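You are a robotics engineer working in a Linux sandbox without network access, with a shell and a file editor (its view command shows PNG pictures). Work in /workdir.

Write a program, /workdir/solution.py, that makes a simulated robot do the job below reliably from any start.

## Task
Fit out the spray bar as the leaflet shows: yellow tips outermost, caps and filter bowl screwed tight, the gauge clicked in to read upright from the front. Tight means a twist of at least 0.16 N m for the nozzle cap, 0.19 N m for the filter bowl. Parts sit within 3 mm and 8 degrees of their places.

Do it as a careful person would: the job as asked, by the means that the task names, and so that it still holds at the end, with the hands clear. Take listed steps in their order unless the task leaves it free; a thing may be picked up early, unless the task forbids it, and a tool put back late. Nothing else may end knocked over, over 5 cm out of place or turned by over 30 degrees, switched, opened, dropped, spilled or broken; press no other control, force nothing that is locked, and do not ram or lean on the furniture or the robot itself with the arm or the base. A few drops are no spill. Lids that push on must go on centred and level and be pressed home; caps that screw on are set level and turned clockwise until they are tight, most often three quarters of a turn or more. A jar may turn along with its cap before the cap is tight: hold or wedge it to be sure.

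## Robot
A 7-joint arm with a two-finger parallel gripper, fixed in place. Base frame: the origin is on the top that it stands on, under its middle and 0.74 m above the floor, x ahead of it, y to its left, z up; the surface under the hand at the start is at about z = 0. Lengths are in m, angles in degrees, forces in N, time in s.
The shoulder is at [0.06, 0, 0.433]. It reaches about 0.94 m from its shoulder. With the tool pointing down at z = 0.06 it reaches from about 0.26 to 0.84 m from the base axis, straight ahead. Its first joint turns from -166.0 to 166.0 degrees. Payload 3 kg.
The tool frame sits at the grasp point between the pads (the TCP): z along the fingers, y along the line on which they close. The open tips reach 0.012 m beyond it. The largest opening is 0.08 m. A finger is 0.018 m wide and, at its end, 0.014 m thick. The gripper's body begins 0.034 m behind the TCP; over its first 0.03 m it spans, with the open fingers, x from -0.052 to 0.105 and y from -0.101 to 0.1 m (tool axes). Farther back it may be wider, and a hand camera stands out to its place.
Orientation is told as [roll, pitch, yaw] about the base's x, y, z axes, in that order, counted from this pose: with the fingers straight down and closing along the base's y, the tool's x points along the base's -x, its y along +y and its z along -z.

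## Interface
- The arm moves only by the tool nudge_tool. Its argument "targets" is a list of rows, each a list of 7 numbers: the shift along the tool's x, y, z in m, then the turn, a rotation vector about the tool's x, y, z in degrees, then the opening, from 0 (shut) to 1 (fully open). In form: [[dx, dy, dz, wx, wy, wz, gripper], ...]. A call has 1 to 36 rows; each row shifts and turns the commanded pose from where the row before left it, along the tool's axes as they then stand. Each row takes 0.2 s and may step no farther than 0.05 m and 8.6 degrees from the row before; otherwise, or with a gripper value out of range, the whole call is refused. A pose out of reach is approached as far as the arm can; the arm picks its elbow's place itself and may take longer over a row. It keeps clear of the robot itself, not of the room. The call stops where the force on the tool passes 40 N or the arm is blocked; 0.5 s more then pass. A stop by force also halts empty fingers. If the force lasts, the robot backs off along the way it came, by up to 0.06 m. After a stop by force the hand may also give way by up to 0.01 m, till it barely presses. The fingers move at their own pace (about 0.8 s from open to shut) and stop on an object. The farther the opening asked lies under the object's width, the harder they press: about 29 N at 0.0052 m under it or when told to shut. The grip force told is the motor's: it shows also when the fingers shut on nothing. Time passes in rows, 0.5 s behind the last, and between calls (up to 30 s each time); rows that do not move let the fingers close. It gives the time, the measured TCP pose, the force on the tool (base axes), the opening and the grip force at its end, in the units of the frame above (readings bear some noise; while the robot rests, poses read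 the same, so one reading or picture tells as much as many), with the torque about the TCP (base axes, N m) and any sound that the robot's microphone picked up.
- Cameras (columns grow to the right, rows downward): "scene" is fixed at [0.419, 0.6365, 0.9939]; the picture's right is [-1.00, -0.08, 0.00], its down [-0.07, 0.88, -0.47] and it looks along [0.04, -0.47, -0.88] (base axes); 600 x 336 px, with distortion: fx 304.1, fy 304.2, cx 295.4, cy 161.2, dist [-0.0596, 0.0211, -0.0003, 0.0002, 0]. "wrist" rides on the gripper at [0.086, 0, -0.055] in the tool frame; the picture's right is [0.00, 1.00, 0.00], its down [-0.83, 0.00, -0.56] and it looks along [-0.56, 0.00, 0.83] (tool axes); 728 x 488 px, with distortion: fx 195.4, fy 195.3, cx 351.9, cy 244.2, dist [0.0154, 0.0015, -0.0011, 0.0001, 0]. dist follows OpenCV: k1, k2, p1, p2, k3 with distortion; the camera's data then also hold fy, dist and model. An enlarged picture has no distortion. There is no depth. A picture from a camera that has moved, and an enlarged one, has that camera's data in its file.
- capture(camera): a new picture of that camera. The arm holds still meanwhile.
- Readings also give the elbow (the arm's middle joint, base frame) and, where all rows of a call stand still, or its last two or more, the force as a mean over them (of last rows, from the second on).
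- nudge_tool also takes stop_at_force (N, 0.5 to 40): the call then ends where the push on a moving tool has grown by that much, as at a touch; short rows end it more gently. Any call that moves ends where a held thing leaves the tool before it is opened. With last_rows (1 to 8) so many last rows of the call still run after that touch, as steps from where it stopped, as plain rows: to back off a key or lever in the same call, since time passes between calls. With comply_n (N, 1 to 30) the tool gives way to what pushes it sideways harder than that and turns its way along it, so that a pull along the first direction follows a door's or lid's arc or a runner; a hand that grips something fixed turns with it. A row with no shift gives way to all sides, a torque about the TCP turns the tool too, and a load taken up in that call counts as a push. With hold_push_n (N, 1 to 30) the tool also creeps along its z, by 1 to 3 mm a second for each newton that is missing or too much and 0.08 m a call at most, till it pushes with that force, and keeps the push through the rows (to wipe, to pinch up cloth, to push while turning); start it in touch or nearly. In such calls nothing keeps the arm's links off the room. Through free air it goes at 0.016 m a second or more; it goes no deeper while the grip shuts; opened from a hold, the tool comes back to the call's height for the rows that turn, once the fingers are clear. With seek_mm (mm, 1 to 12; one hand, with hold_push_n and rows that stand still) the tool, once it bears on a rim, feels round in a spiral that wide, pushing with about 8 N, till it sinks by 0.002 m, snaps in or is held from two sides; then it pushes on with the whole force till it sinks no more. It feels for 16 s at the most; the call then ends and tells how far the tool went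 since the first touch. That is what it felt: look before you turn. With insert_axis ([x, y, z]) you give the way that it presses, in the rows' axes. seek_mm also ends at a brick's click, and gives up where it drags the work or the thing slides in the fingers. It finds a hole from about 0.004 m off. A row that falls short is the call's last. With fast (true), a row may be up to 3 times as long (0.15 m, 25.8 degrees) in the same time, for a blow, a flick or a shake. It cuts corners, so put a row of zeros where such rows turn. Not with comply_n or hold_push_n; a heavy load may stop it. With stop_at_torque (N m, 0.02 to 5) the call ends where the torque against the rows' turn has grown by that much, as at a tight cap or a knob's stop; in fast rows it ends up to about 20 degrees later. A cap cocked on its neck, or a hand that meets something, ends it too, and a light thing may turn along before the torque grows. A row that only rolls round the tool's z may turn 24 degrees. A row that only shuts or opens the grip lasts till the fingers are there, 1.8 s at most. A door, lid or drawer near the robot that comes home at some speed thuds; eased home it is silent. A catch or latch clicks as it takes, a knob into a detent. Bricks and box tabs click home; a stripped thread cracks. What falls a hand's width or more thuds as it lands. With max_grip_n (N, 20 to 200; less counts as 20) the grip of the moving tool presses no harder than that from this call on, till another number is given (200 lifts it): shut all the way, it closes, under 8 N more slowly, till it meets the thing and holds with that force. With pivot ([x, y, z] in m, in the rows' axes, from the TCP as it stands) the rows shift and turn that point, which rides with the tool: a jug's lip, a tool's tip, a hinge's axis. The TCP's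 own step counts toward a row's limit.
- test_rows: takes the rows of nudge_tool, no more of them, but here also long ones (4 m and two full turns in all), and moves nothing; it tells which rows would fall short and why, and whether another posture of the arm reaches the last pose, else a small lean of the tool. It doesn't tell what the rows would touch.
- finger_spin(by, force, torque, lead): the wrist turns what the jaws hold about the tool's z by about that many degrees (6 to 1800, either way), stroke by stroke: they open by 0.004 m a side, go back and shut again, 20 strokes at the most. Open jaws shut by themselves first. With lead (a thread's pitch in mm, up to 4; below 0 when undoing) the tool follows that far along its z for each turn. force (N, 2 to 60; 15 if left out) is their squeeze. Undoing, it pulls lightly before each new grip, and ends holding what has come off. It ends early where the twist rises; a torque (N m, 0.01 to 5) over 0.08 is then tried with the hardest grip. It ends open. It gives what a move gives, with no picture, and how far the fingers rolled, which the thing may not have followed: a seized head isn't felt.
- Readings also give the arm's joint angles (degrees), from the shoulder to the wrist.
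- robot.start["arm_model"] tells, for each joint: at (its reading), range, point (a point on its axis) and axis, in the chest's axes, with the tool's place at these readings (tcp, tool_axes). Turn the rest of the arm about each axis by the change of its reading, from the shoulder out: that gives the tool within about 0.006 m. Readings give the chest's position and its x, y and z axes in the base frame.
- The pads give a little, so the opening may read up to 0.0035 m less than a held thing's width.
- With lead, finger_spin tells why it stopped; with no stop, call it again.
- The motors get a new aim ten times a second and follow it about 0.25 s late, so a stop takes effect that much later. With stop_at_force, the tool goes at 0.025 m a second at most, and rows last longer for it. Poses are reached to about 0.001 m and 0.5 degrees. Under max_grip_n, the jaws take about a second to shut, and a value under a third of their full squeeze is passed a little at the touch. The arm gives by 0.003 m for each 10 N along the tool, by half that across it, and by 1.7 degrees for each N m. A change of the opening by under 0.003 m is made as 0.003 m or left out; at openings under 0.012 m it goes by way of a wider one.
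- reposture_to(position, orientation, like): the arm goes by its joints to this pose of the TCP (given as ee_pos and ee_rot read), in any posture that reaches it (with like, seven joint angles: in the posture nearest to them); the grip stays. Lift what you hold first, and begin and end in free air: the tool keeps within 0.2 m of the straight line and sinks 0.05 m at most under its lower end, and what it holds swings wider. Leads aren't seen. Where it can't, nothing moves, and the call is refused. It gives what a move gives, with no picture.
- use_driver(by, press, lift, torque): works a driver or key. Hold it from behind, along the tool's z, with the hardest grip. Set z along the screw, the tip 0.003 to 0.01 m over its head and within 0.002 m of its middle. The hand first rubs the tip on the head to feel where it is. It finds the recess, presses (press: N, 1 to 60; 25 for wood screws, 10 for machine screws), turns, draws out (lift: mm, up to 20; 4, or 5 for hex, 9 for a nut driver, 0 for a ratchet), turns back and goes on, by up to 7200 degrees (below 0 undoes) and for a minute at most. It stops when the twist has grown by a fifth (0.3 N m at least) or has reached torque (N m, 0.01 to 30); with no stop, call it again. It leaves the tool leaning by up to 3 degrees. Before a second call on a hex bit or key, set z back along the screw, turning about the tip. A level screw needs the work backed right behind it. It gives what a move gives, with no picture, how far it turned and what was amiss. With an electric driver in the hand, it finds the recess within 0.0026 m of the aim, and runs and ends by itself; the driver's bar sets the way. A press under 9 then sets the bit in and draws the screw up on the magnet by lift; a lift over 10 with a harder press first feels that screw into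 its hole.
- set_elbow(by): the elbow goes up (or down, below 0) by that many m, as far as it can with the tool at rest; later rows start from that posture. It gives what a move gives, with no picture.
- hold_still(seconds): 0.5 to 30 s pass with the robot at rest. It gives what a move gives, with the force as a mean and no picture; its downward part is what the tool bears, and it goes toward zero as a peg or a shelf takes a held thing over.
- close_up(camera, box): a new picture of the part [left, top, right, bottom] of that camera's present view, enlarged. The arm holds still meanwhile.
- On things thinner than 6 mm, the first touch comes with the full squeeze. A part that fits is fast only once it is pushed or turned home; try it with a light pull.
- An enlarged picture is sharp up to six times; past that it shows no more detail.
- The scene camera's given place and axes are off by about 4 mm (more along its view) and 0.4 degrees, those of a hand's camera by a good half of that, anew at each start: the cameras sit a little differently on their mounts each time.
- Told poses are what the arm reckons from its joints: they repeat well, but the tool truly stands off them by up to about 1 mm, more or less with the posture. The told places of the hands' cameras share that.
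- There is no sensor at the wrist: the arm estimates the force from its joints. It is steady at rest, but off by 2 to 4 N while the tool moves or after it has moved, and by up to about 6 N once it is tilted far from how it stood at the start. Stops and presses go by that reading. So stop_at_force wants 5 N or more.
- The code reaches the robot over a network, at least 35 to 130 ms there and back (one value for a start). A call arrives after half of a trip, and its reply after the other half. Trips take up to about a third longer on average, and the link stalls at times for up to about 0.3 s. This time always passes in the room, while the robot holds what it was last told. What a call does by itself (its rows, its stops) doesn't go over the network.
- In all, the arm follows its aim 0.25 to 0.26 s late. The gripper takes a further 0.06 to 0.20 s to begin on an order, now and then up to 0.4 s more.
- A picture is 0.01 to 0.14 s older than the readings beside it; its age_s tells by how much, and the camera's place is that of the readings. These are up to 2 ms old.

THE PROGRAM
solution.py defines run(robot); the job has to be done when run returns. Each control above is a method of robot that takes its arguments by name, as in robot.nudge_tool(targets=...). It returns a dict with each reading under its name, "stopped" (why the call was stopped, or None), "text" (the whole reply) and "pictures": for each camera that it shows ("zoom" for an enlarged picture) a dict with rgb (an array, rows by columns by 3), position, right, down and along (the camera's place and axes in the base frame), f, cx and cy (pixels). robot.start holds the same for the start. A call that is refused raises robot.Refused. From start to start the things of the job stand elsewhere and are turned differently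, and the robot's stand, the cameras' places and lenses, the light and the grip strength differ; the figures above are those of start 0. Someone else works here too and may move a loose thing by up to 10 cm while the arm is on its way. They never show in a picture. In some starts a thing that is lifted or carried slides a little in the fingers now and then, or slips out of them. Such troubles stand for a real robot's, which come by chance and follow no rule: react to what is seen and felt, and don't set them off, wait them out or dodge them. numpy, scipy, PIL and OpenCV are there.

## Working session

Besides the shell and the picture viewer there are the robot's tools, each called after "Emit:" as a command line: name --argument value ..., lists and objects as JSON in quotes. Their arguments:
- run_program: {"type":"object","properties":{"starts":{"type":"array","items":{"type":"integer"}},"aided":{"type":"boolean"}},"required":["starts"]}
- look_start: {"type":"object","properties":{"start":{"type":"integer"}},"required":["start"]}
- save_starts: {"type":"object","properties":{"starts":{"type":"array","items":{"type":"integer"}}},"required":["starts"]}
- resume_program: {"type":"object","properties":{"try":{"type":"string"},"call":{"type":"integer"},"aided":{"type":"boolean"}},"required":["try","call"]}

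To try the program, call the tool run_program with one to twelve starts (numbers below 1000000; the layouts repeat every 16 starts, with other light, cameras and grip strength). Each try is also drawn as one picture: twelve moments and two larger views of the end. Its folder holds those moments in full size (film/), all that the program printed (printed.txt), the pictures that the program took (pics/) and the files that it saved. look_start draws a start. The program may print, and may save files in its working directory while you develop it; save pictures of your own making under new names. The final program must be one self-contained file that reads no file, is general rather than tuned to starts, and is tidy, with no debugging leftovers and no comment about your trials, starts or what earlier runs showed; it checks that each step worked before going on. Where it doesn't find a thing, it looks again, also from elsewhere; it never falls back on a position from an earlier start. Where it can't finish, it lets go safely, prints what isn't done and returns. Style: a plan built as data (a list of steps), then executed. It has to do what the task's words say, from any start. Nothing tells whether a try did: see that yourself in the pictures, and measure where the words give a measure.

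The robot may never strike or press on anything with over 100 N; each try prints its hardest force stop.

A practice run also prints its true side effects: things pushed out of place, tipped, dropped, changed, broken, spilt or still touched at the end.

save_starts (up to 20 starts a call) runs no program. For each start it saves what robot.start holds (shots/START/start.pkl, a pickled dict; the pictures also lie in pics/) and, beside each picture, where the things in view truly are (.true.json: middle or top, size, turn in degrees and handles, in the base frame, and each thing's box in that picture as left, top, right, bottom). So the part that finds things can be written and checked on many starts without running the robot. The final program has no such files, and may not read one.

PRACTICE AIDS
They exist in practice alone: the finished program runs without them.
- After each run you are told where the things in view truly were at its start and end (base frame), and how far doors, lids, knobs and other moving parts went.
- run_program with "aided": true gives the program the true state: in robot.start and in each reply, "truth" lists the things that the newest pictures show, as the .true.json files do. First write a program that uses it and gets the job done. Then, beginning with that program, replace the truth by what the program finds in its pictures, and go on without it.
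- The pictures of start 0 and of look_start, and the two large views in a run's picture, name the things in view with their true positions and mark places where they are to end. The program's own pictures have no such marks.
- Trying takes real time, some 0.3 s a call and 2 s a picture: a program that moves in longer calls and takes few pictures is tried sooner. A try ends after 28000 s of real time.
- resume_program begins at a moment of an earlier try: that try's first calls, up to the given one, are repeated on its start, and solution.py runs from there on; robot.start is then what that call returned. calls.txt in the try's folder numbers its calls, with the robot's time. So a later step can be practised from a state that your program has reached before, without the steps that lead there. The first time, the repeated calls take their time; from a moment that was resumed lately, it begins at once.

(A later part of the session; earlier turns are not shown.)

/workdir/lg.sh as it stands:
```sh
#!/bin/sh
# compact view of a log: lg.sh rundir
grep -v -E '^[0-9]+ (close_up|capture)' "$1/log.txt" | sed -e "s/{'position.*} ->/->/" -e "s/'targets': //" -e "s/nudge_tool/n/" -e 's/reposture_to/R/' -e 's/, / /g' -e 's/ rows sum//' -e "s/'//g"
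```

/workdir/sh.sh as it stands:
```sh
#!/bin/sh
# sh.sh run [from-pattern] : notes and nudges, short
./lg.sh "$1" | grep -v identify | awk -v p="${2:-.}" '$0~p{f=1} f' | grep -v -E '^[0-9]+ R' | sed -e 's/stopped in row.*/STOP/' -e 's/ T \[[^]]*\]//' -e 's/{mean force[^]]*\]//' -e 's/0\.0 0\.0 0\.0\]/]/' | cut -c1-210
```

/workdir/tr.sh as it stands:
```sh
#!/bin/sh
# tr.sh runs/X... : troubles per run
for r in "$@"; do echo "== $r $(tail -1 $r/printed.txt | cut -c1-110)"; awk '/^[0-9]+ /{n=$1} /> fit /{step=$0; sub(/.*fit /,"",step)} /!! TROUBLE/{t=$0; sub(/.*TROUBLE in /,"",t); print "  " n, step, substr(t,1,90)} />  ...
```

Emit:
run_program --starts '[2,4,8,9,10,11,12,13,14,15]' --aided true

```text
start 2: the program ran to its end; ended at 1573 s after 967 calls; force stops 0; side effects: none; picture: runs/034_start2/film.png
truly, at the start (base frame, m): nozzle strainer middle [0.431, 0.41, 0.022], turned 102.0 degrees; yellow spray tip middle [0.155, 0.063, 0.011], turned -98.0 degrees; nozzle strainer middle [0.391, 0.467, 0.022], turned -6.0 degrees; blue spray tip middle [0.144, -0.17, 0.011], turned -87.0 degrees; nozzle strainer middle [0.202, 0.737, 0.022], turned 171.0 degrees; blue spray tip middle [0.387, 0.111, 0.011], turned -71.0 degrees; nozzle strainer middle [0.222, 0.278, 0.022], turned 155.0 degrees; yellow spray tip middle [0.26, -0.07, 0.011], turned -80.0 degrees; filter element middle [0.396, 0.303, 0.028], turned -81.0 degrees; nozzle cap middle [0.461, -0.003, 0.014], turned -86.0 degrees; nozzle cap middle [0.209, -0.103, 0.014], turned -92.0 degrees; nozzle cap middle [0.337, 0.02, 0.014], turned -60.0 degrees; nozzle cap middle [0.345, -0.087, 0.014], turned -72.0 degrees; filter bowl middle [0.193, 0.517, 0.023], turned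 -121.0 degrees; pressure gauge middle [0.19, 0.125, 0.031], turned -90.0 degrees
truly, at the end (base frame, m): nozzle strainer middle [0.3, 0.298, 0.072], turned 142.0 degrees; nozzle seal middle [0.3, 0.167, 0.084], turned -121.0 degrees; yellow spray tip middle [0.155, 0.063, 0.011], turned -98.0 degrees; nozzle strainer middle [0.3, 0.234, 0.072], turned -6.0 degrees; blue spray tip middle [0.301, 0.234, 0.097], turned -27.0 degrees; nozzle strainer middle [0.3, 0.167, 0.072], turned 133.0 degrees; nozzle seal middle [0.3, 0.298, 0.084], turned -112.0 degrees; blue spray tip middle [0.301, 0.298, 0.097], turned -42.0 degrees; yellow spray tip middle [0.3, 0.364, 0.097], turned -21.0 degrees; filter element middle [0.396, 0.303, 0.028], turned -81.0 degrees; nozzle cap middle [0.461, -0.003, 0.014], turned -86.0 degrees; nozzle cap middle [0.209, -0.103, 0.014], turned -92.0 degrees; nozzle cap middle [0.3, 0.363, 0.079], turned -54.0 degrees; nozzle cap middle [0.345, -0.087, 0.014], turned -72.0 degrees; filter bowl middle [0.193, 0.517, 0.023], turned -121.0 degrees; pressure gauge middle [0.208, 0.075, 0.025], turned 174.0 degrees
Stopped because the hand met something on its way to the yellow tip. Not done: yellow tip on port 4, cap on port 2, cap on port 3, cap on port 4, filter element on neck, filter bowl on neck, gauge on coupler

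start 4: the program ran to its end; ended at 1453 s after 904 calls; force stops 0; side effects: none; picture: runs/034_start4/film.png
truly, at the start (base frame, m): nozzle strainer middle [0.384, 0.24, 0.022], turned -65.0 degrees; yellow spray tip middle [0.399, -0.219, 0.011], turned -125.0 degrees; nozzle strainer middle [0.381, 0.414, 0.022], turned 19.0 degrees; nozzle seal middle [0.284, 0.442, 0.017], turned -90.0 degrees; blue spray tip middle [0.332, -0.25, 0.011], turned -81.0 degrees; nozzle strainer middle [0.332, 0.234, 0.026], turned -70.0 degrees; nozzle seal middle [0.284, 0.397, 0.017], turned -90.0 degrees; nozzle strainer middle [0.187, 0.052, 0.022], turned 114.0 degrees; nozzle seal middle [0.284, 0.353, 0.017], turned -90.0 degrees; yellow spray tip middle [0.259, -0.298, 0.011], turned -93.0 degrees; filter element middle [0.111, 0.379, 0.028], turned -6.0 degrees; nozzle cap middle [0.328, -0.168, 0.014], turned -96.0 degrees; nozzle cap middle [0.401, -0.135, 0.014], turned -94.0 degrees; nozzle cap middle [0.345, -0.301, 0.014], turned -4.0 degrees; filter bowl middle [0.204, 0.14, 0.023], turned 0.0 degrees; leaflet middle [0.52, 0.122, 0.133], turned -90.0 degrees
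truly, at the end (base frame, m): yellow spray tip middle [0.301, 0.163, 0.097], turned -76.0 degrees; nozzle seal middle [0.3, 0.032, 0.084], turned -140.0 degrees; blue spray tip middle [0.3, 0.033, 0.097], turned -31.0 degrees; nozzle strainer middle [0.3, 0.033, 0.072], turned 20.0 degrees; blue spray tip middle [0.3, 0.098, 0.097], turned -58.0 degrees; nozzle strainer middle [0.3, -0.032, 0.072], turned -9.0 degrees; yellow spray tip middle [0.3, -0.032, 0.097], turned -54.0 degrees; filter element middle [0.111, 0.379, 0.028], turned -6.0 degrees; nozzle cap middle [0.3, 0.098, 0.086], turned 54.0 degrees; nozzle cap middle [0.197, -0.299, 0.014], turned -83.0 degrees; nozzle cap middle [0.3, 0.163, 0.079], turned -177.0 degrees; nozzle cap middle [0.3, -0.241, 0.014], turned -86.0 degrees; filter bowl middle [0.204, 0.14, 0.023], turned 0.0 degrees; pressure gauge middle [0.19, -0.075, 0.031], turned -90.0 degrees
Stopped because the cap does not go into place. Not done: cap on port 2, cap on port 3, cap on port 4, filter element on neck, filter bowl on neck, gauge on coupler

start 8: the program ran to its end; ended at 1622 s after 842 calls; force stops 0; side effects: none; picture: runs/034_start8/film.png
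truly, at the start (base frame, m): nozzle strainer middle [0.633, 0.177, 0.022], turned 95.0 degrees; nozzle seal middle [0.757, 0.427, 0.017], turned -135.0 degrees; yellow spray tip middle [0.413, -0.088, 0.011], turned -103.0 degrees; nozzle strainer middle [0.599, 0.125, 0.022], turned 38.0 degrees; nozzle seal middle [0.726, 0.395, 0.017], turned -135.0 degrees; blue spray tip middle [0.168, -0.051, 0.011], turned -155.0 degrees; nozzle strainer middle [0.461, 0.419, 0.022], turned 85.0 degrees; nozzle seal middle [0.694, 0.363, 0.017], turned -135.0 degrees; blue spray tip middle [0.307, -0.035, 0.011], turned -101.0 degrees; nozzle strainer middle [0.865, 0.172, 0.022], turned -86.0 degrees; nozzle seal middle [0.662, 0.332, 0.017], turned -135.0 degrees; yellow spray tip middle [0.216, -0.191, 0.011], turned -142.0 degrees; filter element middle [0.399, 0.132, 0.028], turned 81.0 degrees; nozzle cap middle [0.239, 0.002, 0.014], turned -121.0 degrees; nozzle cap middle [0.265, -0.113, 0.014], turned 129.0 degrees; nozzle cap middle [0.362, -0.154, 0.014], turned 17.0 degrees
truly, at the end (base frame, m): yellow spray tip middle [0.539, 0.186, 0.097], turned -64.0 degrees; blue spray tip middle [0.447, 0.095, 0.097], turned -176.0 degrees; blue spray tip middle [0.493, 0.14, 0.097], turned 50.0 degrees; yellow spray tip middle [0.401, 0.049, 0.097], turned -82.0 degrees; filter element middle [0.592, 0.239, 0.072], turned -28.0 degrees; nozzle cap middle [0.539, 0.186, 0.079], turned -55.0 degrees; nozzle cap middle [0.448, 0.094, 0.079], turned 65.0 degrees; nozzle cap middle [0.494, 0.14, 0.079], turned -37.0 degrees; nozzle cap middle [0.402, 0.048, 0.079], turned -148.0 degrees; filter bowl middle [0.592, 0.239, 0.082], turned 20.0 degrees; pressure gauge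 middle [0.354, 0.0, 0.072], turned -135.0 degrees; leaflet middle [0.655, -0.085, 0.133], turned -135.0 degrees

start 9: the program ran to its end; ended at 2390 s after 1525 calls; force stops 0; side effects: none; picture: runs/034_start9/film.png
truly, at the start (base frame, m): nozzle strainer middle [0.562, 0.015, 0.022], turned -172.0 degrees; nozzle seal middle [0.687, 0.285, 0.017], turned -135.0 degrees; yellow spray tip middle [0.145, -0.215, 0.011], turned -107.0 degrees; nozzle strainer middle [0.496, 0.184, 0.022], turned -135.0 degrees; nozzle seal middle [0.655, 0.253, 0.017], turned -135.0 degrees; blue spray tip middle [0.053, -0.31, 0.011], turned -116.0 degrees; nozzle strainer middle [0.392, 0.255, 0.022], turned 125.0 degrees; nozzle seal middle [0.623, 0.222, 0.017], turned -135.0 degrees; blue spray tip middle [0.219, -0.161, 0.011], turned -128.0 degrees; nozzle strainer middle [0.46, -0.102, 0.022], turned 36.0 degrees; nozzle seal middle [0.591, 0.19, 0.017], turned -135.0 degrees; yellow spray tip middle [0.083, -0.177, 0.011], turned -139.0 degrees; filter element middle [0.732, 0.378, 0.028], turned -35.0 degrees; nozzle cap middle [0.149, -0.141, 0.014], turned -107.0 degrees; nozzle cap middle [0.173, -0.297, 0.014], turned -156.0 degrees; nozzle cap middle [0.331, -0.297, 0.014], turned -145.0 degrees
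truly, at the end (base frame, m): yellow spray tip middle [0.468, 0.044, 0.097], turned -38.0 degrees; blue spray tip middle [0.422, -0.001, 0.097], turned -31.0 degrees; blue spray tip middle [0.377, -0.047, 0.097], turned -38.0 degrees; yellow spray tip middle [0.331, -0.094, 0.097], turned -79.0 degrees; filter element middle [0.732, 0.378, 0.028], turned -35.0 degrees; nozzle cap middle [0.331, -0.093, 0.084], turned -128.0 degrees; nozzle cap middle [0.377, -0.047, 0.08], turned -115.0 degrees; nozzle cap middle [0.469, 0.045, 0.079], turned 174.0 degrees; nozzle cap middle [0.423, -0.001, 0.079], turned -167.0 degrees; filter bowl middle [0.405, 0.151, 0.023], turned -72.0 degrees; pressure gauge middle [0.223, -0.046, 0.031], turned -135.0 degrees
Stopped because no cap was found. Not done: cap on port 4, filter element on neck, filter bowl on neck, gauge on coupler

start 10: the program ran to its end; ended at 1557 s after 865 calls; force stops 0; side effects: none; picture: runs/034_start10/film.png
truly, at the start (base frame, m): nozzle strainer middle [0.743, -0.45, 0.022], turned -61.0 degrees; nozzle seal middle [0.837, -0.284, 0.017], turned 180.0 degrees; yellow spray tip middle [0.111, -0.388, 0.011], turned 151.0 degrees; nozzle strainer middle [0.606, -0.387, 0.022], turned 64.0 degrees; nozzle seal middle [0.792, -0.284, 0.017], turned 180.0 degrees; nozzle strainer middle [0.612, -0.194, 0.022], turned -22.0 degrees; nozzle seal middle [0.747, -0.284, 0.017], turned 180.0 degrees; nozzle strainer middle [0.881, -0.231, 0.022], turned 148.0 degrees; nozzle seal middle [0.702, -0.284, 0.017], turned 180.0 degrees; filter element middle [0.674, -0.03, 0.028], turned -37.0 degrees; nozzle cap middle [0.25, -0.423, 0.014], turned -148.0 degrees;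 nozzle cap middle [0.125, -0.33, 0.014], turned -25.0 degrees; nozzle cap middle [0.026, -0.371, 0.014], turned 177.0 degrees; filter bowl middle [0.467, -0.186, 0.023], turned -2.0 degrees; pressure gauge middle [0.275, -0.19, 0.031], turned 180.0 degrees
truly, at the end (base frame, m): yellow spray tip middle [0.513, -0.301, 0.097], turned -160.0 degrees; blue spray tip middle [0.384, -0.3, 0.097], turned 44.0 degrees; blue spray tip middle [0.447, -0.301, 0.097], turned 143.0 degrees; yellow spray tip middle [0.319, -0.3, 0.097], turned -142.0 degrees; filter element middle [0.587, -0.301, 0.072], turned -67.0 degrees; nozzle cap middle [0.513, -0.3, 0.079], turned 153.0 degrees; nozzle cap middle [0.383, -0.3, 0.079], turned -55.0 degrees; nozzle cap middle [0.448, -0.3, 0.079], turned 126.0 degrees; nozzle cap middle [0.318, -0.3, 0.079], turned 115.0 degrees; filter bowl middle [0.587, -0.3, 0.082], turned 150.0 degrees; pressure gauge middle [0.25, -0.3, 0.072], turned 171.0 degrees; leaflet middle [0.432, -0.572, 0.133], turned -179.0 degrees

start 11: the program ran to its end; ended at 1574 s after 922 calls; force stops 1, the hardest at 40 N; side effects: none; picture: runs/034_start11/film.png
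truly, at the start (base frame, m): nozzle strainer middle [0.756, 0.093, 0.022], turned -15.0 degrees; nozzle seal middle [0.722, 0.321, 0.017], turned -135.0 degrees; yellow spray tip middle [0.189, -0.066, 0.011], turned -116.0 degrees; nozzle strainer middle [0.85, 0.276, 0.022], turned 82.0 degrees; nozzle seal middle [0.69, 0.289, 0.017], turned -135.0 degrees; blue spray tip middle [0.237, -0.312, 0.011], turned -126.0 degrees; nozzle strainer middle [0.42, 0.363, 0.022], turned -125.0 degrees; nozzle seal middle [0.659, 0.257, 0.017], turned -135.0 degrees; blue spray tip middle [0.242, -0.078, 0.011], turned -117.0 degrees; nozzle strainer middle [0.311, 0.069, 0.022], turned 27.0 degrees; nozzle seal middle [0.627, 0.225, 0.017], turned -135.0 degrees; yellow spray tip middle [0.148, -0.261, 0.011], turned -132.0 degrees; filter element middle [0.499, -0.107, 0.028], turned 117.0 degrees; nozzle cap middle [0.304, -0.176, 0.014], turned -160.0 degrees; nozzle cap middle [0.158, -0.141, 0.014], turned -105.0 degrees; nozzle cap middle [0.276, -0.246, 0.014], turned -132.0 degrees
truly, at the end (base frame, m): yellow spray tip middle [0.367, -0.058, 0.097], turned -140.0 degrees; blue spray tip middle [0.458, 0.034, 0.097], turned -67.0 degrees; blue spray tip middle [0.412, -0.012, 0.097], turned -67.0 degrees; yellow spray tip middle [0.505, 0.08, 0.097], turned -52.0 degrees; filter element middle [0.557, 0.133, 0.072], turned 137.0 degrees; nozzle cap middle [0.504, 0.08, 0.079], turned -122.0 degrees; nozzle cap middle [0.366, -0.058, 0.079], turned -166.0 degrees; nozzle cap middle [0.458, 0.034, 0.079], turned 169.0 degrees; nozzle cap middle [0.412, -0.012, 0.079], turned 151.0 degrees; filter bowl middle [0.556, 0.132, 0.082], turned -168.0 degrees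; pressure gauge middle [0.318, -0.106, 0.072], turned -135.0 degrees; leaflet middle [0.633, -0.173, 0.133], turned -135.0 degrees

start 12: the program ran to its end; ended at 1511 s after 839 calls; force stops 0; side effects: none; picture: runs/034_start12/film.png
truly, at the start (base frame, m): nozzle strainer middle [0.623, 0.408, 0.022], turned -72.0 degrees; nozzle seal middle [0.687, 0.286, 0.017], turned -135.0 degrees; yellow spray tip middle [0.144, -0.162, 0.011], turned -147.0 degrees; nozzle strainer middle [0.685, 0.0, 0.022], turned 96.0 degrees; nozzle seal middle [0.655, 0.254, 0.017], turned -135.0 degrees; blue spray tip middle [0.062, -0.235, 0.011], turned -144.0 degrees; nozzle strainer middle [0.776, 0.056, 0.022], turned -20.0 degrees; nozzle seal middle [0.623, 0.222, 0.017], turned -135.0 degrees; blue spray tip middle [0.17, -0.198, 0.011], turned -157.0 degrees; nozzle strainer middle [0.676, 0.097, 0.022], turned 13.0 degrees; nozzle seal middle [0.591, 0.19, 0.017], turned -135.0 degrees; yellow spray tip middle [0.052, -0.169, 0.011], turned -107.0 degrees; filter element middle [0.364, 0.136, 0.028], turned 27.0 degrees; nozzle cap middle [0.316, -0.215, 0.014], turned -153.0 degrees; nozzle cap middle [0.225, -0.25, 0.014], turned -74.0 degrees; nozzle cap middle [0.261, -0.3, 0.014], turned -25.0 degrees
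truly, at the end (base frame, m): yellow spray tip middle [0.469, 0.045, 0.097], turned -77.0 degrees; blue spray tip middle [0.377, -0.047, 0.097], turned -64.0 degrees; blue spray tip middle [0.422, -0.001, 0.097], turned -57.0 degrees; yellow spray tip middle [0.331, -0.094, 0.097], turned -45.0 degrees; filter element middle [0.522, 0.098, 0.072], turned 19.0 degrees; nozzle cap middle [0.469, 0.045, 0.079], turned 155.0 degrees; nozzle cap middle [0.423, -0.001, 0.079], turned -117.0 degrees; nozzle cap middle [0.377, -0.047, 0.079], turned -78.0 degrees; nozzle cap middle [0.331, -0.093, 0.079], turned -154.0 degrees; filter bowl middle [0.521, 0.097, 0.082], turned 179.0 degrees; pressure gauge middle [0.283, -0.141, 0.072], turned -135.0 degrees; leaflet middle [0.558, -0.23, 0.133], turned -138.0 degrees

start 13: the program ran to its end; ended at 1576 s after 839 calls; force stops 0; side effects: none; picture: runs/034_start13/film.png
truly, at the start (base frame, m): nozzle strainer middle [0.875, -0.194, 0.022], turned 116.0 degrees; nozzle seal middle [0.787, -0.284, 0.017], turned 180.0 degrees; yellow spray tip middle [0.18, -0.366, 0.011], turned -157.0 degrees; nozzle strainer middle [0.555, -0.156, 0.022], turned 177.0 degrees; nozzle seal middle [0.742, -0.284, 0.017], turned 180.0 degrees; blue spray tip middle [0.079, -0.195, 0.011], turned 174.0 degrees; nozzle strainer middle [0.539, -0.429, 0.022], turned -90.0 degrees; nozzle seal middle [0.697, -0.284, 0.017], turned 180.0 degrees; blue spray tip middle [0.132, -0.247, 0.011], turned -5.0 degrees; nozzle strainer middle [0.406, -0.413, 0.022], turned -102.0 degrees; nozzle seal middle [0.652, -0.284, 0.017], turned 180.0 degrees; yellow spray tip middle [0.028, -0.26, 0.011], turned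 -159.0 degrees; filter element middle [0.367, -0.154, 0.028], turned -13.0 degrees; nozzle cap middle [0.065, -0.319, 0.014], turned -180.0 degrees; nozzle cap middle [0.01, -0.338, 0.014], turned 166.0 degrees; nozzle cap middle [0.07, -0.407, 0.014], turned -176.0 degrees
truly, at the end (base frame, m): yellow spray tip middle [0.463, -0.3, 0.097], turned -108.0 degrees; blue spray tip middle [0.333, -0.3, 0.097], turned 44.0 degrees; blue spray tip middle [0.398, -0.301, 0.097], turned 32.0 degrees; yellow spray tip middle [0.268, -0.3, 0.097], turned -120.0 degrees; filter element middle [0.538, -0.3, 0.072], turned -13.0 degrees; nozzle cap middle [0.463, -0.3, 0.079], turned 158.0 degrees; nozzle cap middle [0.268, -0.3, 0.079], turned 113.0 degrees; nozzle cap middle [0.398, -0.3, 0.079], turned 126.0 degrees; nozzle cap middle [0.333, -0.3, 0.08], turned 174.0 degrees; filter bowl middle [0.537, -0.3, 0.082], turned 106.0 degrees; pressure gauge middle [0.2, -0.3, 0.072], turned -179.0 degrees; leaflet middle [0.375, -0.569, 0.133], turned 180.0 degrees

start 14: the program ran to its end; ended at 1687 s after 963 calls; force stops 0; side effects: none; picture: runs/034_start14/film.png
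truly, at the start (base frame, m): nozzle strainer middle [0.447, 0.313, 0.022], turned 92.0 degrees; nozzle seal middle [0.758, 0.356, 0.017], turned -135.0 degrees; yellow spray tip middle [0.264, -0.058, 0.011], turned -138.0 degrees; nozzle strainer middle [0.527, 0.312, 0.022], turned -104.0 degrees; nozzle seal middle [0.726, 0.324, 0.017], turned -135.0 degrees; blue spray tip middle [0.162, -0.223, 0.011], turned -170.0 degrees; nozzle strainer middle [0.741, 0.116, 0.022], turned -102.0 degrees; nozzle seal middle [0.694, 0.292, 0.017], turned -135.0 degrees; blue spray tip middle [0.322, -0.026, 0.011], turned -133.0 degrees; nozzle strainer middle [0.581, 0.021, 0.022], turned -49.0 degrees; nozzle seal middle [0.662, 0.261, 0.017], turned -135.0 degrees; yellow spray tip middle [0.221, -0.142, 0.011], turned -111.0 degrees; filter element middle [0.371, 0.032, 0.028], turned 93.0 degrees; nozzle cap middle [0.401, -0.177, 0.014], turned -104.0 degrees; nozzle cap middle [0.235, -0.222, 0.014], turned -157.0 degrees; nozzle cap middle [0.4, -0.275, 0.014], turned -120.0 degrees
truly, at the end (base frame, m): yellow spray tip middle [0.54, 0.115, 0.097], turned -159.0 degrees; blue spray tip middle [0.493, 0.069, 0.097], turned -91.0 degrees; blue spray tip middle [0.448, 0.023, 0.097], turned -20.0 degrees; yellow spray tip middle [0.402, -0.023, 0.097], turned -52.0 degrees; filter element middle [0.592, 0.168, 0.072], turned 133.0 degrees; nozzle cap middle [0.54, 0.115, 0.079], turned -166.0 degrees; nozzle cap middle [0.402, -0.023, 0.079], turned 150.0 degrees; nozzle cap middle [0.448, 0.023, 0.079], turned -157.0 degrees; nozzle cap middle [0.494, 0.069, 0.079], turned -152.0 degrees; filter bowl middle [0.592, 0.168, 0.082], turned -175.0 degrees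; pressure gauge middle [0.354, -0.071, 0.072], turned -135.0 degrees; leaflet middle [0.667, -0.137, 0.133], turned -135.0 degrees

start 15: the program ran to its end; ended at 1354 s after 835 calls; force stops 0; side effects: none; picture: runs/034_start15/film.png
truly, at the start (base frame, m): nozzle strainer middle [0.447, 0.594, 0.022], turned 25.0 degrees; nozzle seal middle [0.284, 0.687, 0.017], turned -90.0 degrees; yellow spray tip middle [0.327, -0.092, 0.011], turned -114.0 degrees; nozzle strainer middle [0.036, 0.449, 0.022], turned 115.0 degrees; nozzle seal middle [0.284, 0.642, 0.017], turned -90.0 degrees; blue spray tip middle [0.223, -0.198, 0.011], turned -179.0 degrees; nozzle strainer middle [0.261, 0.359, 0.026], turned -113.0 degrees; nozzle seal middle [0.284, 0.597, 0.017], turned -90.0 degrees; blue spray tip middle [0.263, 0.01, 0.011], turned -104.0 degrees; nozzle strainer middle [0.333, 0.208, 0.026], turned 75.0 degrees; nozzle seal middle [0.284, 0.553, 0.017], turned -90.0 degrees; yellow spray tip middle [0.244, -0.04, 0.011], turned -72.0 degrees; filter element middle [0.546, 0.631, 0.028], turned -133.0 degrees; nozzle cap middle [0.329, -0.011, 0.014], turned -98.0 degrees; nozzle cap middle [0.48, -0.083, 0.014], turned -168.0 degrees; nozzle cap middle [0.513, 0.008, 0.014], turned -74.0 degrees
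truly, at the end (base frame, m): yellow spray tip middle [0.3, 0.169, 0.097], turned -55.0 degrees; blue spray tip middle [0.3, 0.234, 0.097], turned -80.0 degrees; blue spray tip middle [0.3, 0.298, 0.097], turned -104.0 degrees; yellow spray tip middle [0.3, 0.364, 0.097], turned -52.0 degrees; filter element middle [0.3, 0.438, 0.072], turned -113.0 degrees; nozzle cap middle [0.3, 0.363, 0.079], turned -116.0 degrees; nozzle cap middle [0.3, 0.168, 0.079], turned 137.0 degrees; nozzle cap middle [0.3, 0.298, 0.079], turned 169.0 degrees; nozzle cap middle [0.3, 0.233, 0.079], turned -135.0 degrees; filter bowl middle [0.126, 0.355, 0.023], turned 128.0 degrees; pressure gauge middle [0.19, 0.125, 0.031], turned -90.0 degrees
Stopped because the hand has no way to the filter bowl. Not done: filter bowl on neck, gauge on coupler
```

```bash
cd /workdir; ./tr.sh runs/034_start*
```

```text
== runs/034_start10 
  450 DROP in nudge_tool
  710 (filter bowl neck) set_down
  733 (filter bowl neck) take the filter bowl is no longer where it was
  756 DROP in nudge_tool
  759 (filter bowl neck) measure_load the filter bowl slipped out of the fingers
  783 (filter bowl neck) set_down
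== runs/034_start11 
  375 (strainer port 4) put the strainer does not go into place
     x3
  401 (strainer port 4) set_down
  632 REFUSED reposture_to {'position': [0.385, -0.061, 0.137], 'orientation': [-0.001, -18.476, 169.998], 'like': [-10.287, 13.725, -0.291, 154.703, -0.212
  632 REFUSED reposture_to {'position': [0.491, -0.079, 0.184], 'orientation': [6.471, -13.935, -0.981], 'like': [-17.944, 12.462, 13.304, 151.101, 54.094, 
  632 REFUSED reposture_to {'position': [0.486, -0.109, 0.207], 'orientation': [20.202, -4.126, -88.316], 'like': [-21.772, 11.831, 20.102, 149.301, 81.247,
  740 (cap port 4) set_down
  838 (filter bowl neck) set_down
== runs/034_start12 
  625 (cap port 4) set_down
  723 (filter bowl neck) set_down
     x2
  819 REFUSED reposture_to {'position': [0.379, -0.235, 0.203], 'orientation': [-9.062, 16.299, 25.288], 'like': [-47.202, 4.48, 12.766, 153.373, -42.945, 2
  819 REFUSED reposture_to {'position': [0.434, -0.123, 0.181], 'orientation': [-1.994, -13.123, 30.425], 'like': [-47.001, 9.44, 33.783, 158.936, 46.177, 3
== runs/034_start13 
  343 (strainer port 4) put the strainer does not go into place
  514 REFUSED reposture_to {'position': [0.248, -0.359, 0.132], 'orientation': [7.164, -2.67, -112.703], 'like': [-65.785, 19.778, 9.026, 154.831, 32.586, -
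  724 (filter bowl neck) set_down
     x2
== runs/034_start14 
  482 (blue tip port 3) set_down
  483 REFUSED reposture_to {'position': [0.341, 0.138, 0.094], 'orientation': [-4.6, -1.9, -80.5], 'like': [27.786, 21.457, -1.242, 163.221, -0.297, 0.273, 
  719 (filter bowl neck) set_down
  744 (filter bowl neck) take the filter bowl is no longer where it was
     x2
  791 (filter bowl neck) set_down
     x4
== runs/034_start15 Stopped because the hand has no way to the filter bowl. Not done: filter bowl on neck, gauge on coupler
  189 REFUSED reposture_to {'position': [0.306, 0.373, 0.328], 'orientation': [0.0, 10.1, 60.0], 'like': [57.788, -3.572, -0.967, 137.451, -0.741, 56.198, -
  440 DROP in nudge_tool
  693 (filter bowl neck) choose the hand has no way to the filter bowl
     x16
== runs/034_start2 Stopped because the hand met something on its way to the yellow tip. Not done: yellow tip on port 4, cap on po
  530 DROP in nudge_tool
  533 (yellow tip port 4) measure_load the gauge slipped out of the fingers
  558 (yellow tip port 4) take the hand met something on its way to the yellow tip
     x15
== runs/034_start4 Stopped because the cap does not go into place. Not done: cap on port 2, cap on port 3, cap on port 4, filter 
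  294 REFUSED reposture_to {'position': [0.337, 0.064, 0.131], 'orientation': [-3.76, 4.404, 89.347], 'like': [14.525, 19.716, 18.78, 157.286, 104.696, -12.
     x2
  326 (strainer port 4) set_down
  330 DROP in nudge_tool
  355 REFUSED reposture_to {'position': [0.304, -0.034, 0.19], 'orientation': [0.0, -47.549, 160.0], 'like': [-11.105, 9.582, -0.76, 151.348, 6.647, 66.477,
  587 REFUSED reposture_to {'position': [0.3, 0.098, 0.17], 'orientation': [-0.0, 0.2, -50.0], 'like': [73.262, 22.702, -64.795, 157.268, -120.376, -24.087,
     x2
  607 (cap port 2) screw the cap does not come tight
  648 (cap port 2) put the cap does not go into place
     x3
  673 (cap port 2) set_down
  717 (cap port 2) put the cap does not go into place
     x3
  744 (cap port 2) set_down
  788 (cap port 2) put the cap does not go into place
  789 REFUSED reposture_to {'position': [0.3, 0.098, 0.17], 'orientation': [0.0, 0.4, 180.0], 'like': [-27.887, 21.491, 64.034, 157.435, 121.367, -22.963, 9
     x2
  797 (cap port 2) put the cap has turned in the fingers
  798 (cap port 2) set_down
  799 REFUSED reposture_to {'position': [0.299, -0.242, 0.147], 'orientation': [-0.0, -21.636, -120.0], 'like': [29.814, 25.621, -58.353, 166.139, 0.791, 1.
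  841 (cap port 2) put the cap does not go into place
  842 REFUSED reposture_to {'position': [0.451, 0.186, 0.279], 'orientation': [27.676, -1.314, -47.523], 'like': [61.417, 5.546, -53.877, 145.642, -109.004,
     x2
  843 REFUSED reposture_to {'position': [0.429, 0.163, 0.236], 'orientation': [7.807, 21.13, -125.037], 'like': [41.608, 6.423, -35.288, 151.471, -101.702, 
  857 (cap port 2) put the cap does not go into place
  859 REFUSED reposture_to {'position': [0.3, 0.098, 0.145], 'orientation': [0.0, -0.0, 40.0], 'like': [-14.826, 8.477, 17.771, 171.0, -70.408, 2.731, 33.15
  859 REFUSED reposture_to {'position': [0.396, 0.14, 0.2], 'orientation': [-8.566, 14.172, 173.771], 'like': [18.837, 6.539, -13.264, 157.3, -95.704, -6.98
  859 REFUSED reposture_to {'position': [0.428, 0.159, 0.236], 'orientation': [12.602, 18.683, -114.642], 'like': [35.669, 5.569, -28.782, 150.45, -108.352,
  861 REFUSED reposture_to {'position': [0.396, 0.14, 0.2], 'orientation': [-8.566, 14.172, 173.771], 'like': [18.837, 6.539, -13.264, 157.3, -95.704, -6.98
  874 (cap port 2) put the cap does not go into place
  875 (cap port 2) set_down
== runs/034_start8 
  439 (seal port 4) put the seal has turned in the fingers
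  454 press_home
  506 (blue tip port 3) take the arm fell short of the blue tip
  524 (blue tip port 3) set_down
  690 (cap port 4) set_down
== runs/034_start9 Stopped because no cap was found. Not done: cap on port 4, filter element on neck, filter bowl on neck, gauge 
  639 (cap port 4) set_down
  685 (cap port 4) screw the cap does not come tight
  752 (cap port 4) search no cap was found
     x14
```

```bash
cd /workdir && ./sh.sh runs/034_start4 'fit .cap port 2' | head -48 | cut -c1-330
```

```text
  # > fit (cap port 2)
  # > search (cap)
  # choose (cap port 2) -> (capP[328.3 -167.7 0.7] Way(at [328.3 -167.7 21.1] h270 l-0 hov[0.0 0.0 71.0] c0.35 q[-32.0 23.0 0.0 165.0 -0.0 -8.0 58.0])) 2.0s
  # > take (capP[328.3 -167.7 0.7] Way(at [328.3 -167.7 21.1] h270 l-0 hov[0.0 0.0 71.0] c0.35 q[-32.0 23.0 0.0 165.0 -0.0 -8.0 58.0]))
571 n {1 [0.0 0.0 0.0 ] g 45.1} -> 794.8 [0.3052 -0.0323 0.1263] [0.3 0.0 -10.0] F [-0.5 0.9 -1.3] gap 0.0447 0.0   } 
  # notice 0 0 0 0 3 1 1 1
  # locate SdarkP[328.3 -167.7 0.7]->(P[328.9 -166.8 0.3] 0.974) TRUE cap d[-0.9 -1.2 -0.3] tilt 0 yaw -96.0
577 n {1 [0.8 0.6 0.4 ] g 45.1} -> 801.2 [0.3288 -0.1667 0.0916] [-0.2 0.2 -90.0] F [-0.3 -0.3 1.7] gap 0.0447 0.0    
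578 n {7 [0.0 0.0 67.3 ] g 45.1 stop_at_force: 10} -> 804.4 [0.3282 -0.1666 0.0247] [-0.2 0.2 -90.0] F [0.4 0.4 0.6] gap 0.0447 0.1    
579 n {1 [0.0 0.0 4.0 ] g 45.1 stop_at_force: 10} -> 805.2 [0.3293 -0.1671 0.0204] [-0.1 0.2 -90.0] F [1.5 -0.9 -0.1] gap 0.0447 0.0    
  # locate SdarkP[328.9 -166.8 0.3]->(P[328.9 -167.1 -0.2] 0.99) TRUE cap d[-0.9 -0.9 0.2] tilt 0 yaw -96.0
582 n {1 [0.0 0.0 0.0 ] g 0.0} -> 807.9 [0.3291 -0.167 0.0207] [-0.1 0.2 -90.0] F [1.4 -0.8 -0.3] gap 0.0335 29.6   } 
583 n {1 [0.0 0.0 -4.4 ] g 0.0 stop_at_force: 18} -> 808.7 [0.3287 -0.1667 0.0248] [-0.2 0.2 -90.0] F [0.6 0.5 -0.5] gap 0.0335 30.1    
584 n {1 [0.0 0.0 0.0 ] g 0.0} -> 809.4 [0.329 -0.1668 0.0249] [-0.2 0.2 -90.0] F [0.6 0.5 -0.6] gap 0.0335 29.9   } 
585 n {4 [0.0 0.0 -67.3 ] g 0.0} -> 810.8 [0.3288 -0.1669 0.092] [0.0 0.1 -90.0] F [1.6 -0.5 0.5] gap 0.0335 29.7    
  # measure_load like 0.92 d[0.9 0.1 0.0] P[-0.2 -0.0 20.9]ax[0.003 -0.0 -1.0] lean -0.2 tilt 0.1 TRUE cap d[0.1 -0.8 -0.0] tilt 0 yaw -96.0
  # way_to_socket (port 2) -> Way(at [299.8 98.1 86.4] h310 l-0 hov[0.0 0.0 58.0] c0.96 q[61.0 23.0 -54.0 159.0 -109.0 -20.0 -190.0]) 
  # > put (port 2 Way(at [299.8 98.1 86.4] h310 l-0 hov[0.0 0.0 58.0] c0.96 q[61.0 23.0 -54.0 159.0 -109.0 -20.0 -190.0]))
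REFUSED R {position: [0.3 0.098 0.17] orientation: [-0.0 0.2 -50.0] like: [73.262 22.702 -64.795 157.268 -120.376 -24.087 -177.041]} it found no way there; nothing moved
REFUSED R {position: [0.3 0.098 0.17] orientation: [-0.0 0.2 -50.0] like: [73.262 22.702 -64.795 157.268 -120.376 -24.087 -177.041]} it found no way there; nothing moved
  # measure_load like 0.86 d[0.5 0.1 0.3] P[-0.2 0.0 20.9]ax[0.003 -0.0 -1.0] lean -0.2 tilt 0.0 TRUE cap d[1.0 -0.5 -0.3] tilt 0 yaw -56.0
  # locate SredP[299.9 98.0 50.0]->(P[299.5 98.0 50.0] 0.824) TRUE strainer d[0.5 -1.0 2.0] tilt 0 yaw 29.0
596 n {2 [0.3 -0.3 12.0 -] g 0.0} -> 825.2 [0.2993 0.0977 0.1326] [0.0 0.2 -50.2] F [0.5 -0.2 -0.3] gap 0.0335 29.7    
597 n {12 [-0.1 -0.0 34.0 ] g 0.0 stop_at_force: 7.0} -> 828.2 [0.2992 0.0984 0.0995] [0.1 0.2 -50.1] F [0.5 0.7 0.3] gap 0.0335 30.5    
598 n {14 [-0.1 -0.0 15.6 ] g 0.0 stop_at_force: 7.0} -> 829.9 [0.299 0.0987 0.0947] [0.1 0.3 -50.1] F [2.0 2.4 0.4] gap 0.0335 29.6 STOP
599 n {10 [-0.1 -0.0 11.4 0.1 -0.1 -0.1] g 0.0 stop_at_force: 7.0} -> 831.0 [0.299 0.0987 0.0947] [0.1 0.3 -50.1] F [0.9 2.1 1.8] gap 0.0335 30.0 STOP
  # push_down (F[299.4 98.1 86.4] h310.0 7) -> 0.00835 
  # > screw (F[299.4 98.1 86.4] h310.0)
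600 finger_spin {by: 1440 force: 15 torque: 0.28 lead: 3} -> 905.9 [0.2996 0.0981 0.087] [0.0 -0.7 71.6] F [-0.4 0.9 0.2] gap 0.052 0.2 the twist at the wrist rose to the torque asked for [stopped: the twist at
601 finger_spin {by: 1440 force: 15 torque: 0.28 lead: 3} -> 933.6 [0.2999 0.0988 0.0864] [0.0 -0.7 121.9] F [0.6 0.4 -1.6] gap 0.0504 0.0 the twist at the wrist rose to the torque asked for [stopped: the twist
602 finger_spin {by: 1440 force: 15 torque: 0.28 lead: 3} -> 961.6 [0.3001 0.0984 0.086] [-0.9 -0.2 177.3] F [1.4 -1.2 0.3] gap 0.0517 0.0 the twist at the wrist rose to the torque asked for [stopped: the twist
603 finger_spin {by: 1440 force: 15 torque: 0.28 lead: 3} -> 997.1 [0.2993 0.0986 0.0874] [-0.1 -0.7 146.5] F [0.0 -0.3 -0.7] gap 0.0515 0.1 the twist at the wrist rose to the torque asked for [stopped: the twi
604 finger_spin {by: 1440 force: 15 torque: 0.28 lead: 3} -> 1011.6 [0.2994 0.0983 0.0869] [-0.3 -0.6 174.8] F [0.6 -0.6 -0.3] gap 0.0517 0.1 the twist at the wrist rose to the torque asked for [stopped: the tw
605 finger_spin {by: 1440 force: 15 torque: 0.28 lead: 3} -> 1025.9 [0.2992 0.0989 0.0865] [0.0 -0.6 149.6] F [0.8 -0.1 0.0] gap 0.0523 0.2 the twist at the wrist rose to the torque asked for [stopped: the twis
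606 finger_spin {by: -1800 force: 25 torque: 0.56 lead: -3} -> 1096.0 [0.2998 0.0982 0.094] [0.1 0.5 10.8] F [1.5 0.5 -0.4] gap 0.051 0.1    fingers rolled: -940.0 strokes: 6} 
607 n {1 [0.0 0.0 0.0 ] g 0.0} -> 1097.5 [0.2998 0.0982 0.094] [0.1 0.5 10.8] F [1.4 0.6 -0.4] gap 0.0328 30.3   } 
  # !! TROUBLE in screw the cap does not come tight
608 n {8 [0.3 0.1 -38.9 ] g 0.0 stop_at_force: 18} -> 1098.6 [0.2998 0.0982 0.094] [0.1 0.5 10.8] F [0.6 0.0 -0.7] gap 0.0328 29.7 STOP
609 n {1 [0.0 0.0 0.0 ] g 45.1} -> 1099.6 [0.2998 0.0983 0.094] [0.1 0.5 10.8] F [0.8 0.4 -0.8] gap 0.0447 0.0   } 
610 n {5 [0.3 0.1 -38.9 ] g 45.1} -> 1101.2 [0.2992 0.098 0.1335] [0.1 0.4 10.8] F [0.2 0.5 -0.7] gap 0.0447 0.0    
611 n {1 [0.1 0.0 -12.0 ] g 45.1} -> 1101.9 [0.299 0.0981 0.1455] [0.1 0.4 10.8] F [0.6 -1.3 -2.3] gap 0.0447 0.1    
  # > recover ()
612 hold_still {seconds: 2.0} -> 1104.5 [0.2992 0.0981 0.1452] [0.1 0.5 10.8] F [0.1 -0.7 -2.0] gap 0.0447 0.2   } 
  # > look_at ([0.299 0.098 0.145] 0.22)
615 n {1 [0.0 0.0 0.0 ] g 80.0} -> 1112.2 [0.3932 0.1365 0.22] [-0.1 15.0 22.3] F [-0.9 0.0 1.0] gap 0.0798 0.1   } 
  # notice 0 0 0 0 2 1 1 1
  # > search (cap)
  # choose (cap port 2) -> (capP[344.9 -300.8 0.1] Way(at [344.9 -300.8 20.5] h310 l-0 hov[0.0 0.0 72.0] c0.01 q[-47.0 27.0 0.0 149.0 0.0 4.0 3.0])) 1.7s
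```

```bash
cd /workdir && ./sh.sh runs/034_start9 'fit .cap port 4' | grep -v -E '^[0-9]+ n \{1 \[0.0 0.0 0.0' | head -64 | cut -c1-300
```

```text
  # > fit (cap port 4)
  # > search (cap)
  # choose (cap port 4) -> (capP[151.7 -139.9 0.5] Way(at [151.7 -142.1 20.5] h270 l-40 hov[-0.0 -57.0 71.0] c0.24 q[-91.0 24.0 15.0 158.0 6.0 38.0 9.0])) 
  # > take (capP[151.7 -139.9 0.5] Way(at [151.7 -142.1 20.5] h270 l-40 hov[-0.0 -57.0 71.0] c0.24 q[-91.0 24.0 15.0 158.0 6.0 38.0 9.0]))
  # notice 0 0 0 0 1 1 1 1
  # locate SdarkP[151.7 -139.9 0.5]->(P[149.5 -142.3 0.1] 0.859) TRUE cap d[-0.5 1.3 -0.1] tilt 0 yaw -107.0
629 n {1 [-2.1 -2.2 -1.3 ] g 45.1} -> 1137.9 [0.1495 -0.2013 0.0916] [0.3 40.1 -89.8] F [-0.6 1.0 -0.5] gap 0.0448 0.0    
630 n {9 [-0.0 -0.0 88.1 ] g 45.1 stop_at_force: 10} -> 1142.0 [0.1493 -0.1444 0.0242] [0.2 40.1 -89.8] F [-0.4 -0.6 -1.3] gap 0.0448 0.0    
631 n {1 [-2.6 0.0 3.1 ] g 45.1 stop_at_force: 10} -> 1142.8 [0.1491 -0.1444 0.0201] [0.2 40.1 -89.8] F [-1.2 -0.2 -0.5] gap 0.0448 0.0    
  # locate SdarkP[149.5 -142.3 0.1]->(P[149.3 -142.4 -0.5] 0.8) TRUE cap d[-0.3 1.4 0.5] tilt 0 yaw -107.0
635 n {1 [2.8 0.0 -3.4 ] g 0.0 stop_at_force: 18} -> 1146.2 [0.1495 -0.1441 0.0242] [0.2 40.1 -89.8] F [-1.8 0.0 0.5] gap 0.0327 34.6    
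637 n {5 [-0.0 0.0 -88.1 ] g 0.0} -> 1148.5 [0.1497 -0.2015 0.0916] [0.3 40.1 -89.8] F [-1.5 -0.3 -1.2] gap 0.0327 33.8    
  # measure_load like 0.87 d[-1.1 -0.6 0.1] P[-11.8 0.0 17.1]ax[0.644 -0.0 -0.765] lean -40.1 tilt 0.2 TRUE cap d[-0.6 1.1 -0.0] tilt 0 yaw -107.0
  # way_to_socket (port 4) -> None 
  # > set_down ()
  # > lower (Way(at [140.3 -301.9 20.7] h280 l-40 hov[0.0 0.0 72.0] c0.03 q[-79.0 29.0 2.0 140.0 1.0 51.0 2.0]) [0.14 -0.3 0.0])
  # measure_load like 0.90 d[-0.9 0.1 -0.0] P[-11.8 -0.0 17.1]ax[0.644 -0.0 -0.765] lean -40.1 tilt 0.2 TRUE cap d[-1.1 1.4 0.8] tilt 0 yaw -97.0
643 n {7 [-42.5 0.0 50.5 ] g 0.0 stop_at_force: 10} -> 1155.5 [0.1405 -0.3023 0.0267] [-0.2 40.2 -80.1] F [-1.4 0.3 0.1] gap 0.0327 34.4    
644 n {4 [-4.5 0.0 5.4 ] g 0.0 stop_at_force: 6} -> 1157.2 [0.1403 -0.3026 0.0203] [-0.1 40.2 -80.1] F [-1.4 -2.1 0.8] gap 0.0327 33.9 STOP
646 n {1 [4.1 -0.0 -4.9 ] g 45.1} -> 1159.0 [0.1403 -0.3026 0.0263] [-0.1 40.2 -80.1] F [0.0 -0.6 -2.3] gap 0.0448 0.1    
647 n {4 [42.6 -0.1 -50.4 ] g 45.1} -> 1160.3 [0.1401 -0.3014 0.0923] [-0.1 40.1 -80.1] F [-2.0 -0.5 -1.9] gap 0.0448 0.0    
  # notice 0 0 0 0 1 1 1 1
  # > search (cap)
  # choose (cap port 4) -> (capP[140.0 -300.7 0.0] Way(at [140.0 -300.7 20.4] h280 l-0 hov[0.0 0.0 72.0] c0.33 q[-75.0 23.0 0.0 166.0 -0.0 -9.0 5.0])) 1.6s
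  # > take (capP[140.0 -300.7 0.0] Way(at [140.0 -300.7 20.4] h280 l-0 hov[0.0 0.0 72.0] c0.33 q[-75.0 23.0 0.0 166.0 -0.0 -9.0 5.0]))
  # notice 0 0 0 0 1 1 1 1
  # locate SdarkP[140.0 -300.7 0.0]->(P[139.6 -300.2 0.5] 1) TRUE cap d[-0.6 1.2 -0.5] tilt 0 yaw -97.0
657 n {1 [0.6 -0.3 -0.5 ] g 45.1} -> 1170.2 [0.1396 -0.3006 0.0925] [0.0 0.0 -80.1] F [-0.9 0.9 -2.7] gap 0.0448 0.0    
658 n {7 [0.0 0.0 68.0 ] g 45.1 stop_at_force: 10} -> 1173.5 [0.1394 -0.3003 0.0249] [0.0 0.0 -80.1] F [-2.4 0.0 -0.4] gap 0.0448 0.0    
659 n {1 [0.0 0.0 4.0 ] g 45.1 stop_at_force: 10} -> 1174.2 [0.1393 -0.3 0.0206] [0.0 0.0 -80.1] F [-1.2 -0.9 -1.3] gap 0.0448 0.0    
  # locate SdarkP[139.6 -300.2 0.5]->(P[139.3 -300.5 0.4] 0.974) TRUE cap d[-0.3 1.5 -0.4] tilt 0 yaw -97.0
663 n {1 [0.0 0.0 -3.5 ] g 0.0 stop_at_force: 18} -> 1177.7 [0.1395 -0.3002 0.0241] [0.0 -0.1 -80.1] F [-1.4 -0.5 -3.4] gap 0.0327 34.1    
665 n {4 [0.0 0.0 -68.0 ] g 0.0} -> 1179.8 [0.1395 -0.2996 0.0923] [0.0 0.0 -80.1] F [-1.4 -0.4 -2.3] gap 0.0327 33.8    
  # measure_load like 0.99 d[-0.9 -0.3 0.2] P[-0.3 -0.0 20.4]ax[-0.0 -0.0 -1.0] lean 0.0 tilt 0.0 TRUE cap d[-0.5 1.0 -0.7] tilt 0 yaw -96.0
  # way_to_socket (port 4) -> Way(at [332.2 -92.2 85.9] h350 l0 hov[0.0 0.0 58.0] c1.18 q[-52.0 10.0 18.0 169.0 -55.0 4.0 31.0]) 
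  # > put (port 4 Way(at [332.2 -92.2 85.9] h350 l0 hov[0.0 0.0 58.0] c1.18 q[-52.0 10.0 18.0 169.0 -55.0 4.0 31.0]))
  # measure_load like 0.99 d[-0.3 0.1 0.1] P[-0.3 0.0 20.4]ax[-0.0 -0.0 -1.0] lean 0.0 tilt 0.1 TRUE cap d[-1.7 -0.4 -0.8] tilt 0 yaw -26.0
  # locate SredP[332.5 -92.3 50.0]->(P[332.5 -93.6 50.2] 0.865) TRUE strainer d[-1.5 -0.4 1.8] tilt 0 yaw 57.0
674 n {2 [-0.3 -1.3 12.0 -0.0 -0.0 -0.0] g 0.0} -> 1188.2 [0.3324 -0.0934 0.1327] [0.0 0.1 -10.0] F [-1.1 0.0 -1.0] gap 0.0327 34.3    
675 n {12 [0.0 0.0 34.0 ] g 0.0 stop_at_force: 7.0} -> 1191.3 [0.3322 -0.0937 0.0992] [0.0 0.1 -10.0] F [-1.5 -0.4 -0.8] gap 0.0327 34.4    
676 n {14 [0.0 0.0 15.6 ] g 0.0 stop_at_force: 7.0} -> 1193.0 [0.3323 -0.0934 0.0945] [0.0 0.1 -10.0] F [-3.4 0.6 0.1] gap 0.0327 34.1 STOP
677 n {10 [-0.0 -0.0 11.7 0.0 -0.1 0.0] g 0.0 stop_at_force: 7.0} -> 1194.2 [0.3323 -0.0934 0.0945] [0.0 0.1 -10.0] F [-3.4 0.4 0.1] gap 0.0327 33.7 STOP
  # push_down (F[332.2 -93.6 85.9] h350.0 7) -> 0.00858 
  # > screw (F[332.2 -93.6 85.9] h350.0)
678 finger_spin {by: 1440 force: 15 torque: 0.28 lead: 3} -> 1256.1 [0.3319 -0.0935 0.089] [-0.2 -0.4 -40.3] F [-0.3 -0.2 -3.2] gap 0.0509 0.0    fingers rolled: 930.0 strokes: 6} 
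679 finger_spin {by: 1440 force: 15 torque: 0.28 lead: 3} -> 1331.4 [0.3315 -0.0931 0.0885] [0.1 -0.1 -119.0] F [-0.8 1.5 -2.0] gap 0.0513 0.0 the twist at the wrist rose to the torque asked for [stopped: the t
680 finger_spin {by: 1440 force: 15 torque: 0.28 lead: 3} -> 1354.3 [0.3314 -0.093 0.0885] [0.0 -0.2 -178.3] F [-2.0 0.8 -2.1] gap 0.0509 0.0 the twist at the wrist rose to the torque asked for [stopped: the tw
681 finger_spin {by: 1440 force: 15 torque: 0.28 lead: 3} -> 1377.8 [0.3323 -0.0934 0.0883] [0.0 -0.5 122.0] F [-1.6 -0.1 -0.8] gap 0.0509 0.2 the twist at the wrist rose to the torque asked for [stopped: the t
682 finger_spin {by: 1440 force: 15 torque: 0.28 lead: 3} -> 1408.4 [0.3316 -0.0932 0.0904] [0.2 -0.1 25.9] F [-0.1 0.6 -2.3] gap 0.0513 0.0 the twist at the wrist rose to the torque asked for [stopped: the twi
683 finger_spin {by: 1440 force: 15 torque: 0.28 lead: 3} -> 1471.2 [0.3319 -0.0934 0.0938] [-0.1 0.0 -32.5] F [-1.1 0.4 -1.2] gap 0.0509 0.2    fingers rolled: 780.0 strokes: 6} 
684 finger_spin {by: -1800 force: 25 torque: 0.56 lead: -3} -> 1542.9 [0.3316 -0.0929 0.1029] [0.6 -0.3 -82.5] F [-2.1 1.9 -2.3] gap 0.0505 0.1    fingers rolled: -1030.0 strokes: 6} 
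  # !! TROUBLE in screw the cap does not come tight
686 n {6 [-0.2 0.3 -29.5 ] g 0.0 stop_at_force: 18} -> 1545.1 [0.3316 -0.0929 0.1046] [0.6 -0.3 -82.5] F [-2.3 1.9 0.8] gap 0.0323 34.5 STOP
688 n {4 [-0.1 0.3 -27.8 ] g 45.1} -> 1547.5 [0.3313 -0.0927 0.1311] [0.6 -0.3 -82.5] F [0.2 1.2 -1.4] gap 0.0452 0.0    
689 n {1 [-0.2 0.3 -1.3 ] g 45.1} -> 1548.2 [0.3316 -0.0927 0.1324] [0.6 -0.3 -82.5] F [1.3 1.9 -1.9] gap 0.0452 0.1    
690 n {1 [-0.1 0.1 -12.0 ] g 45.1} -> 1549.0 [0.3321 -0.0923 0.1444] [0.6 -0.3 -82.5] F [-0.9 0.4 0.1] gap 0.0452 0.0    
  # > recover ()
691 hold_still {seconds: 2.0} -> 1551.5 [0.3322 -0.0924 0.1444] [0.6 -0.3 -82.5] F [-0.8 0.5 0.2] gap 0.0452 0.2   } 
  # > look_at ([0.332 -0.092 0.144] 0.22)
  # notice 0 0 0 0 0 1 1 1
  # > search (cap)
  # > look_at ([0.395 0.0 0.0] 0.24)
  # notice 0 0 0 0 0 1 1 1
  # > look_at ([0.225 -0.174 0.0] 0.24)
```

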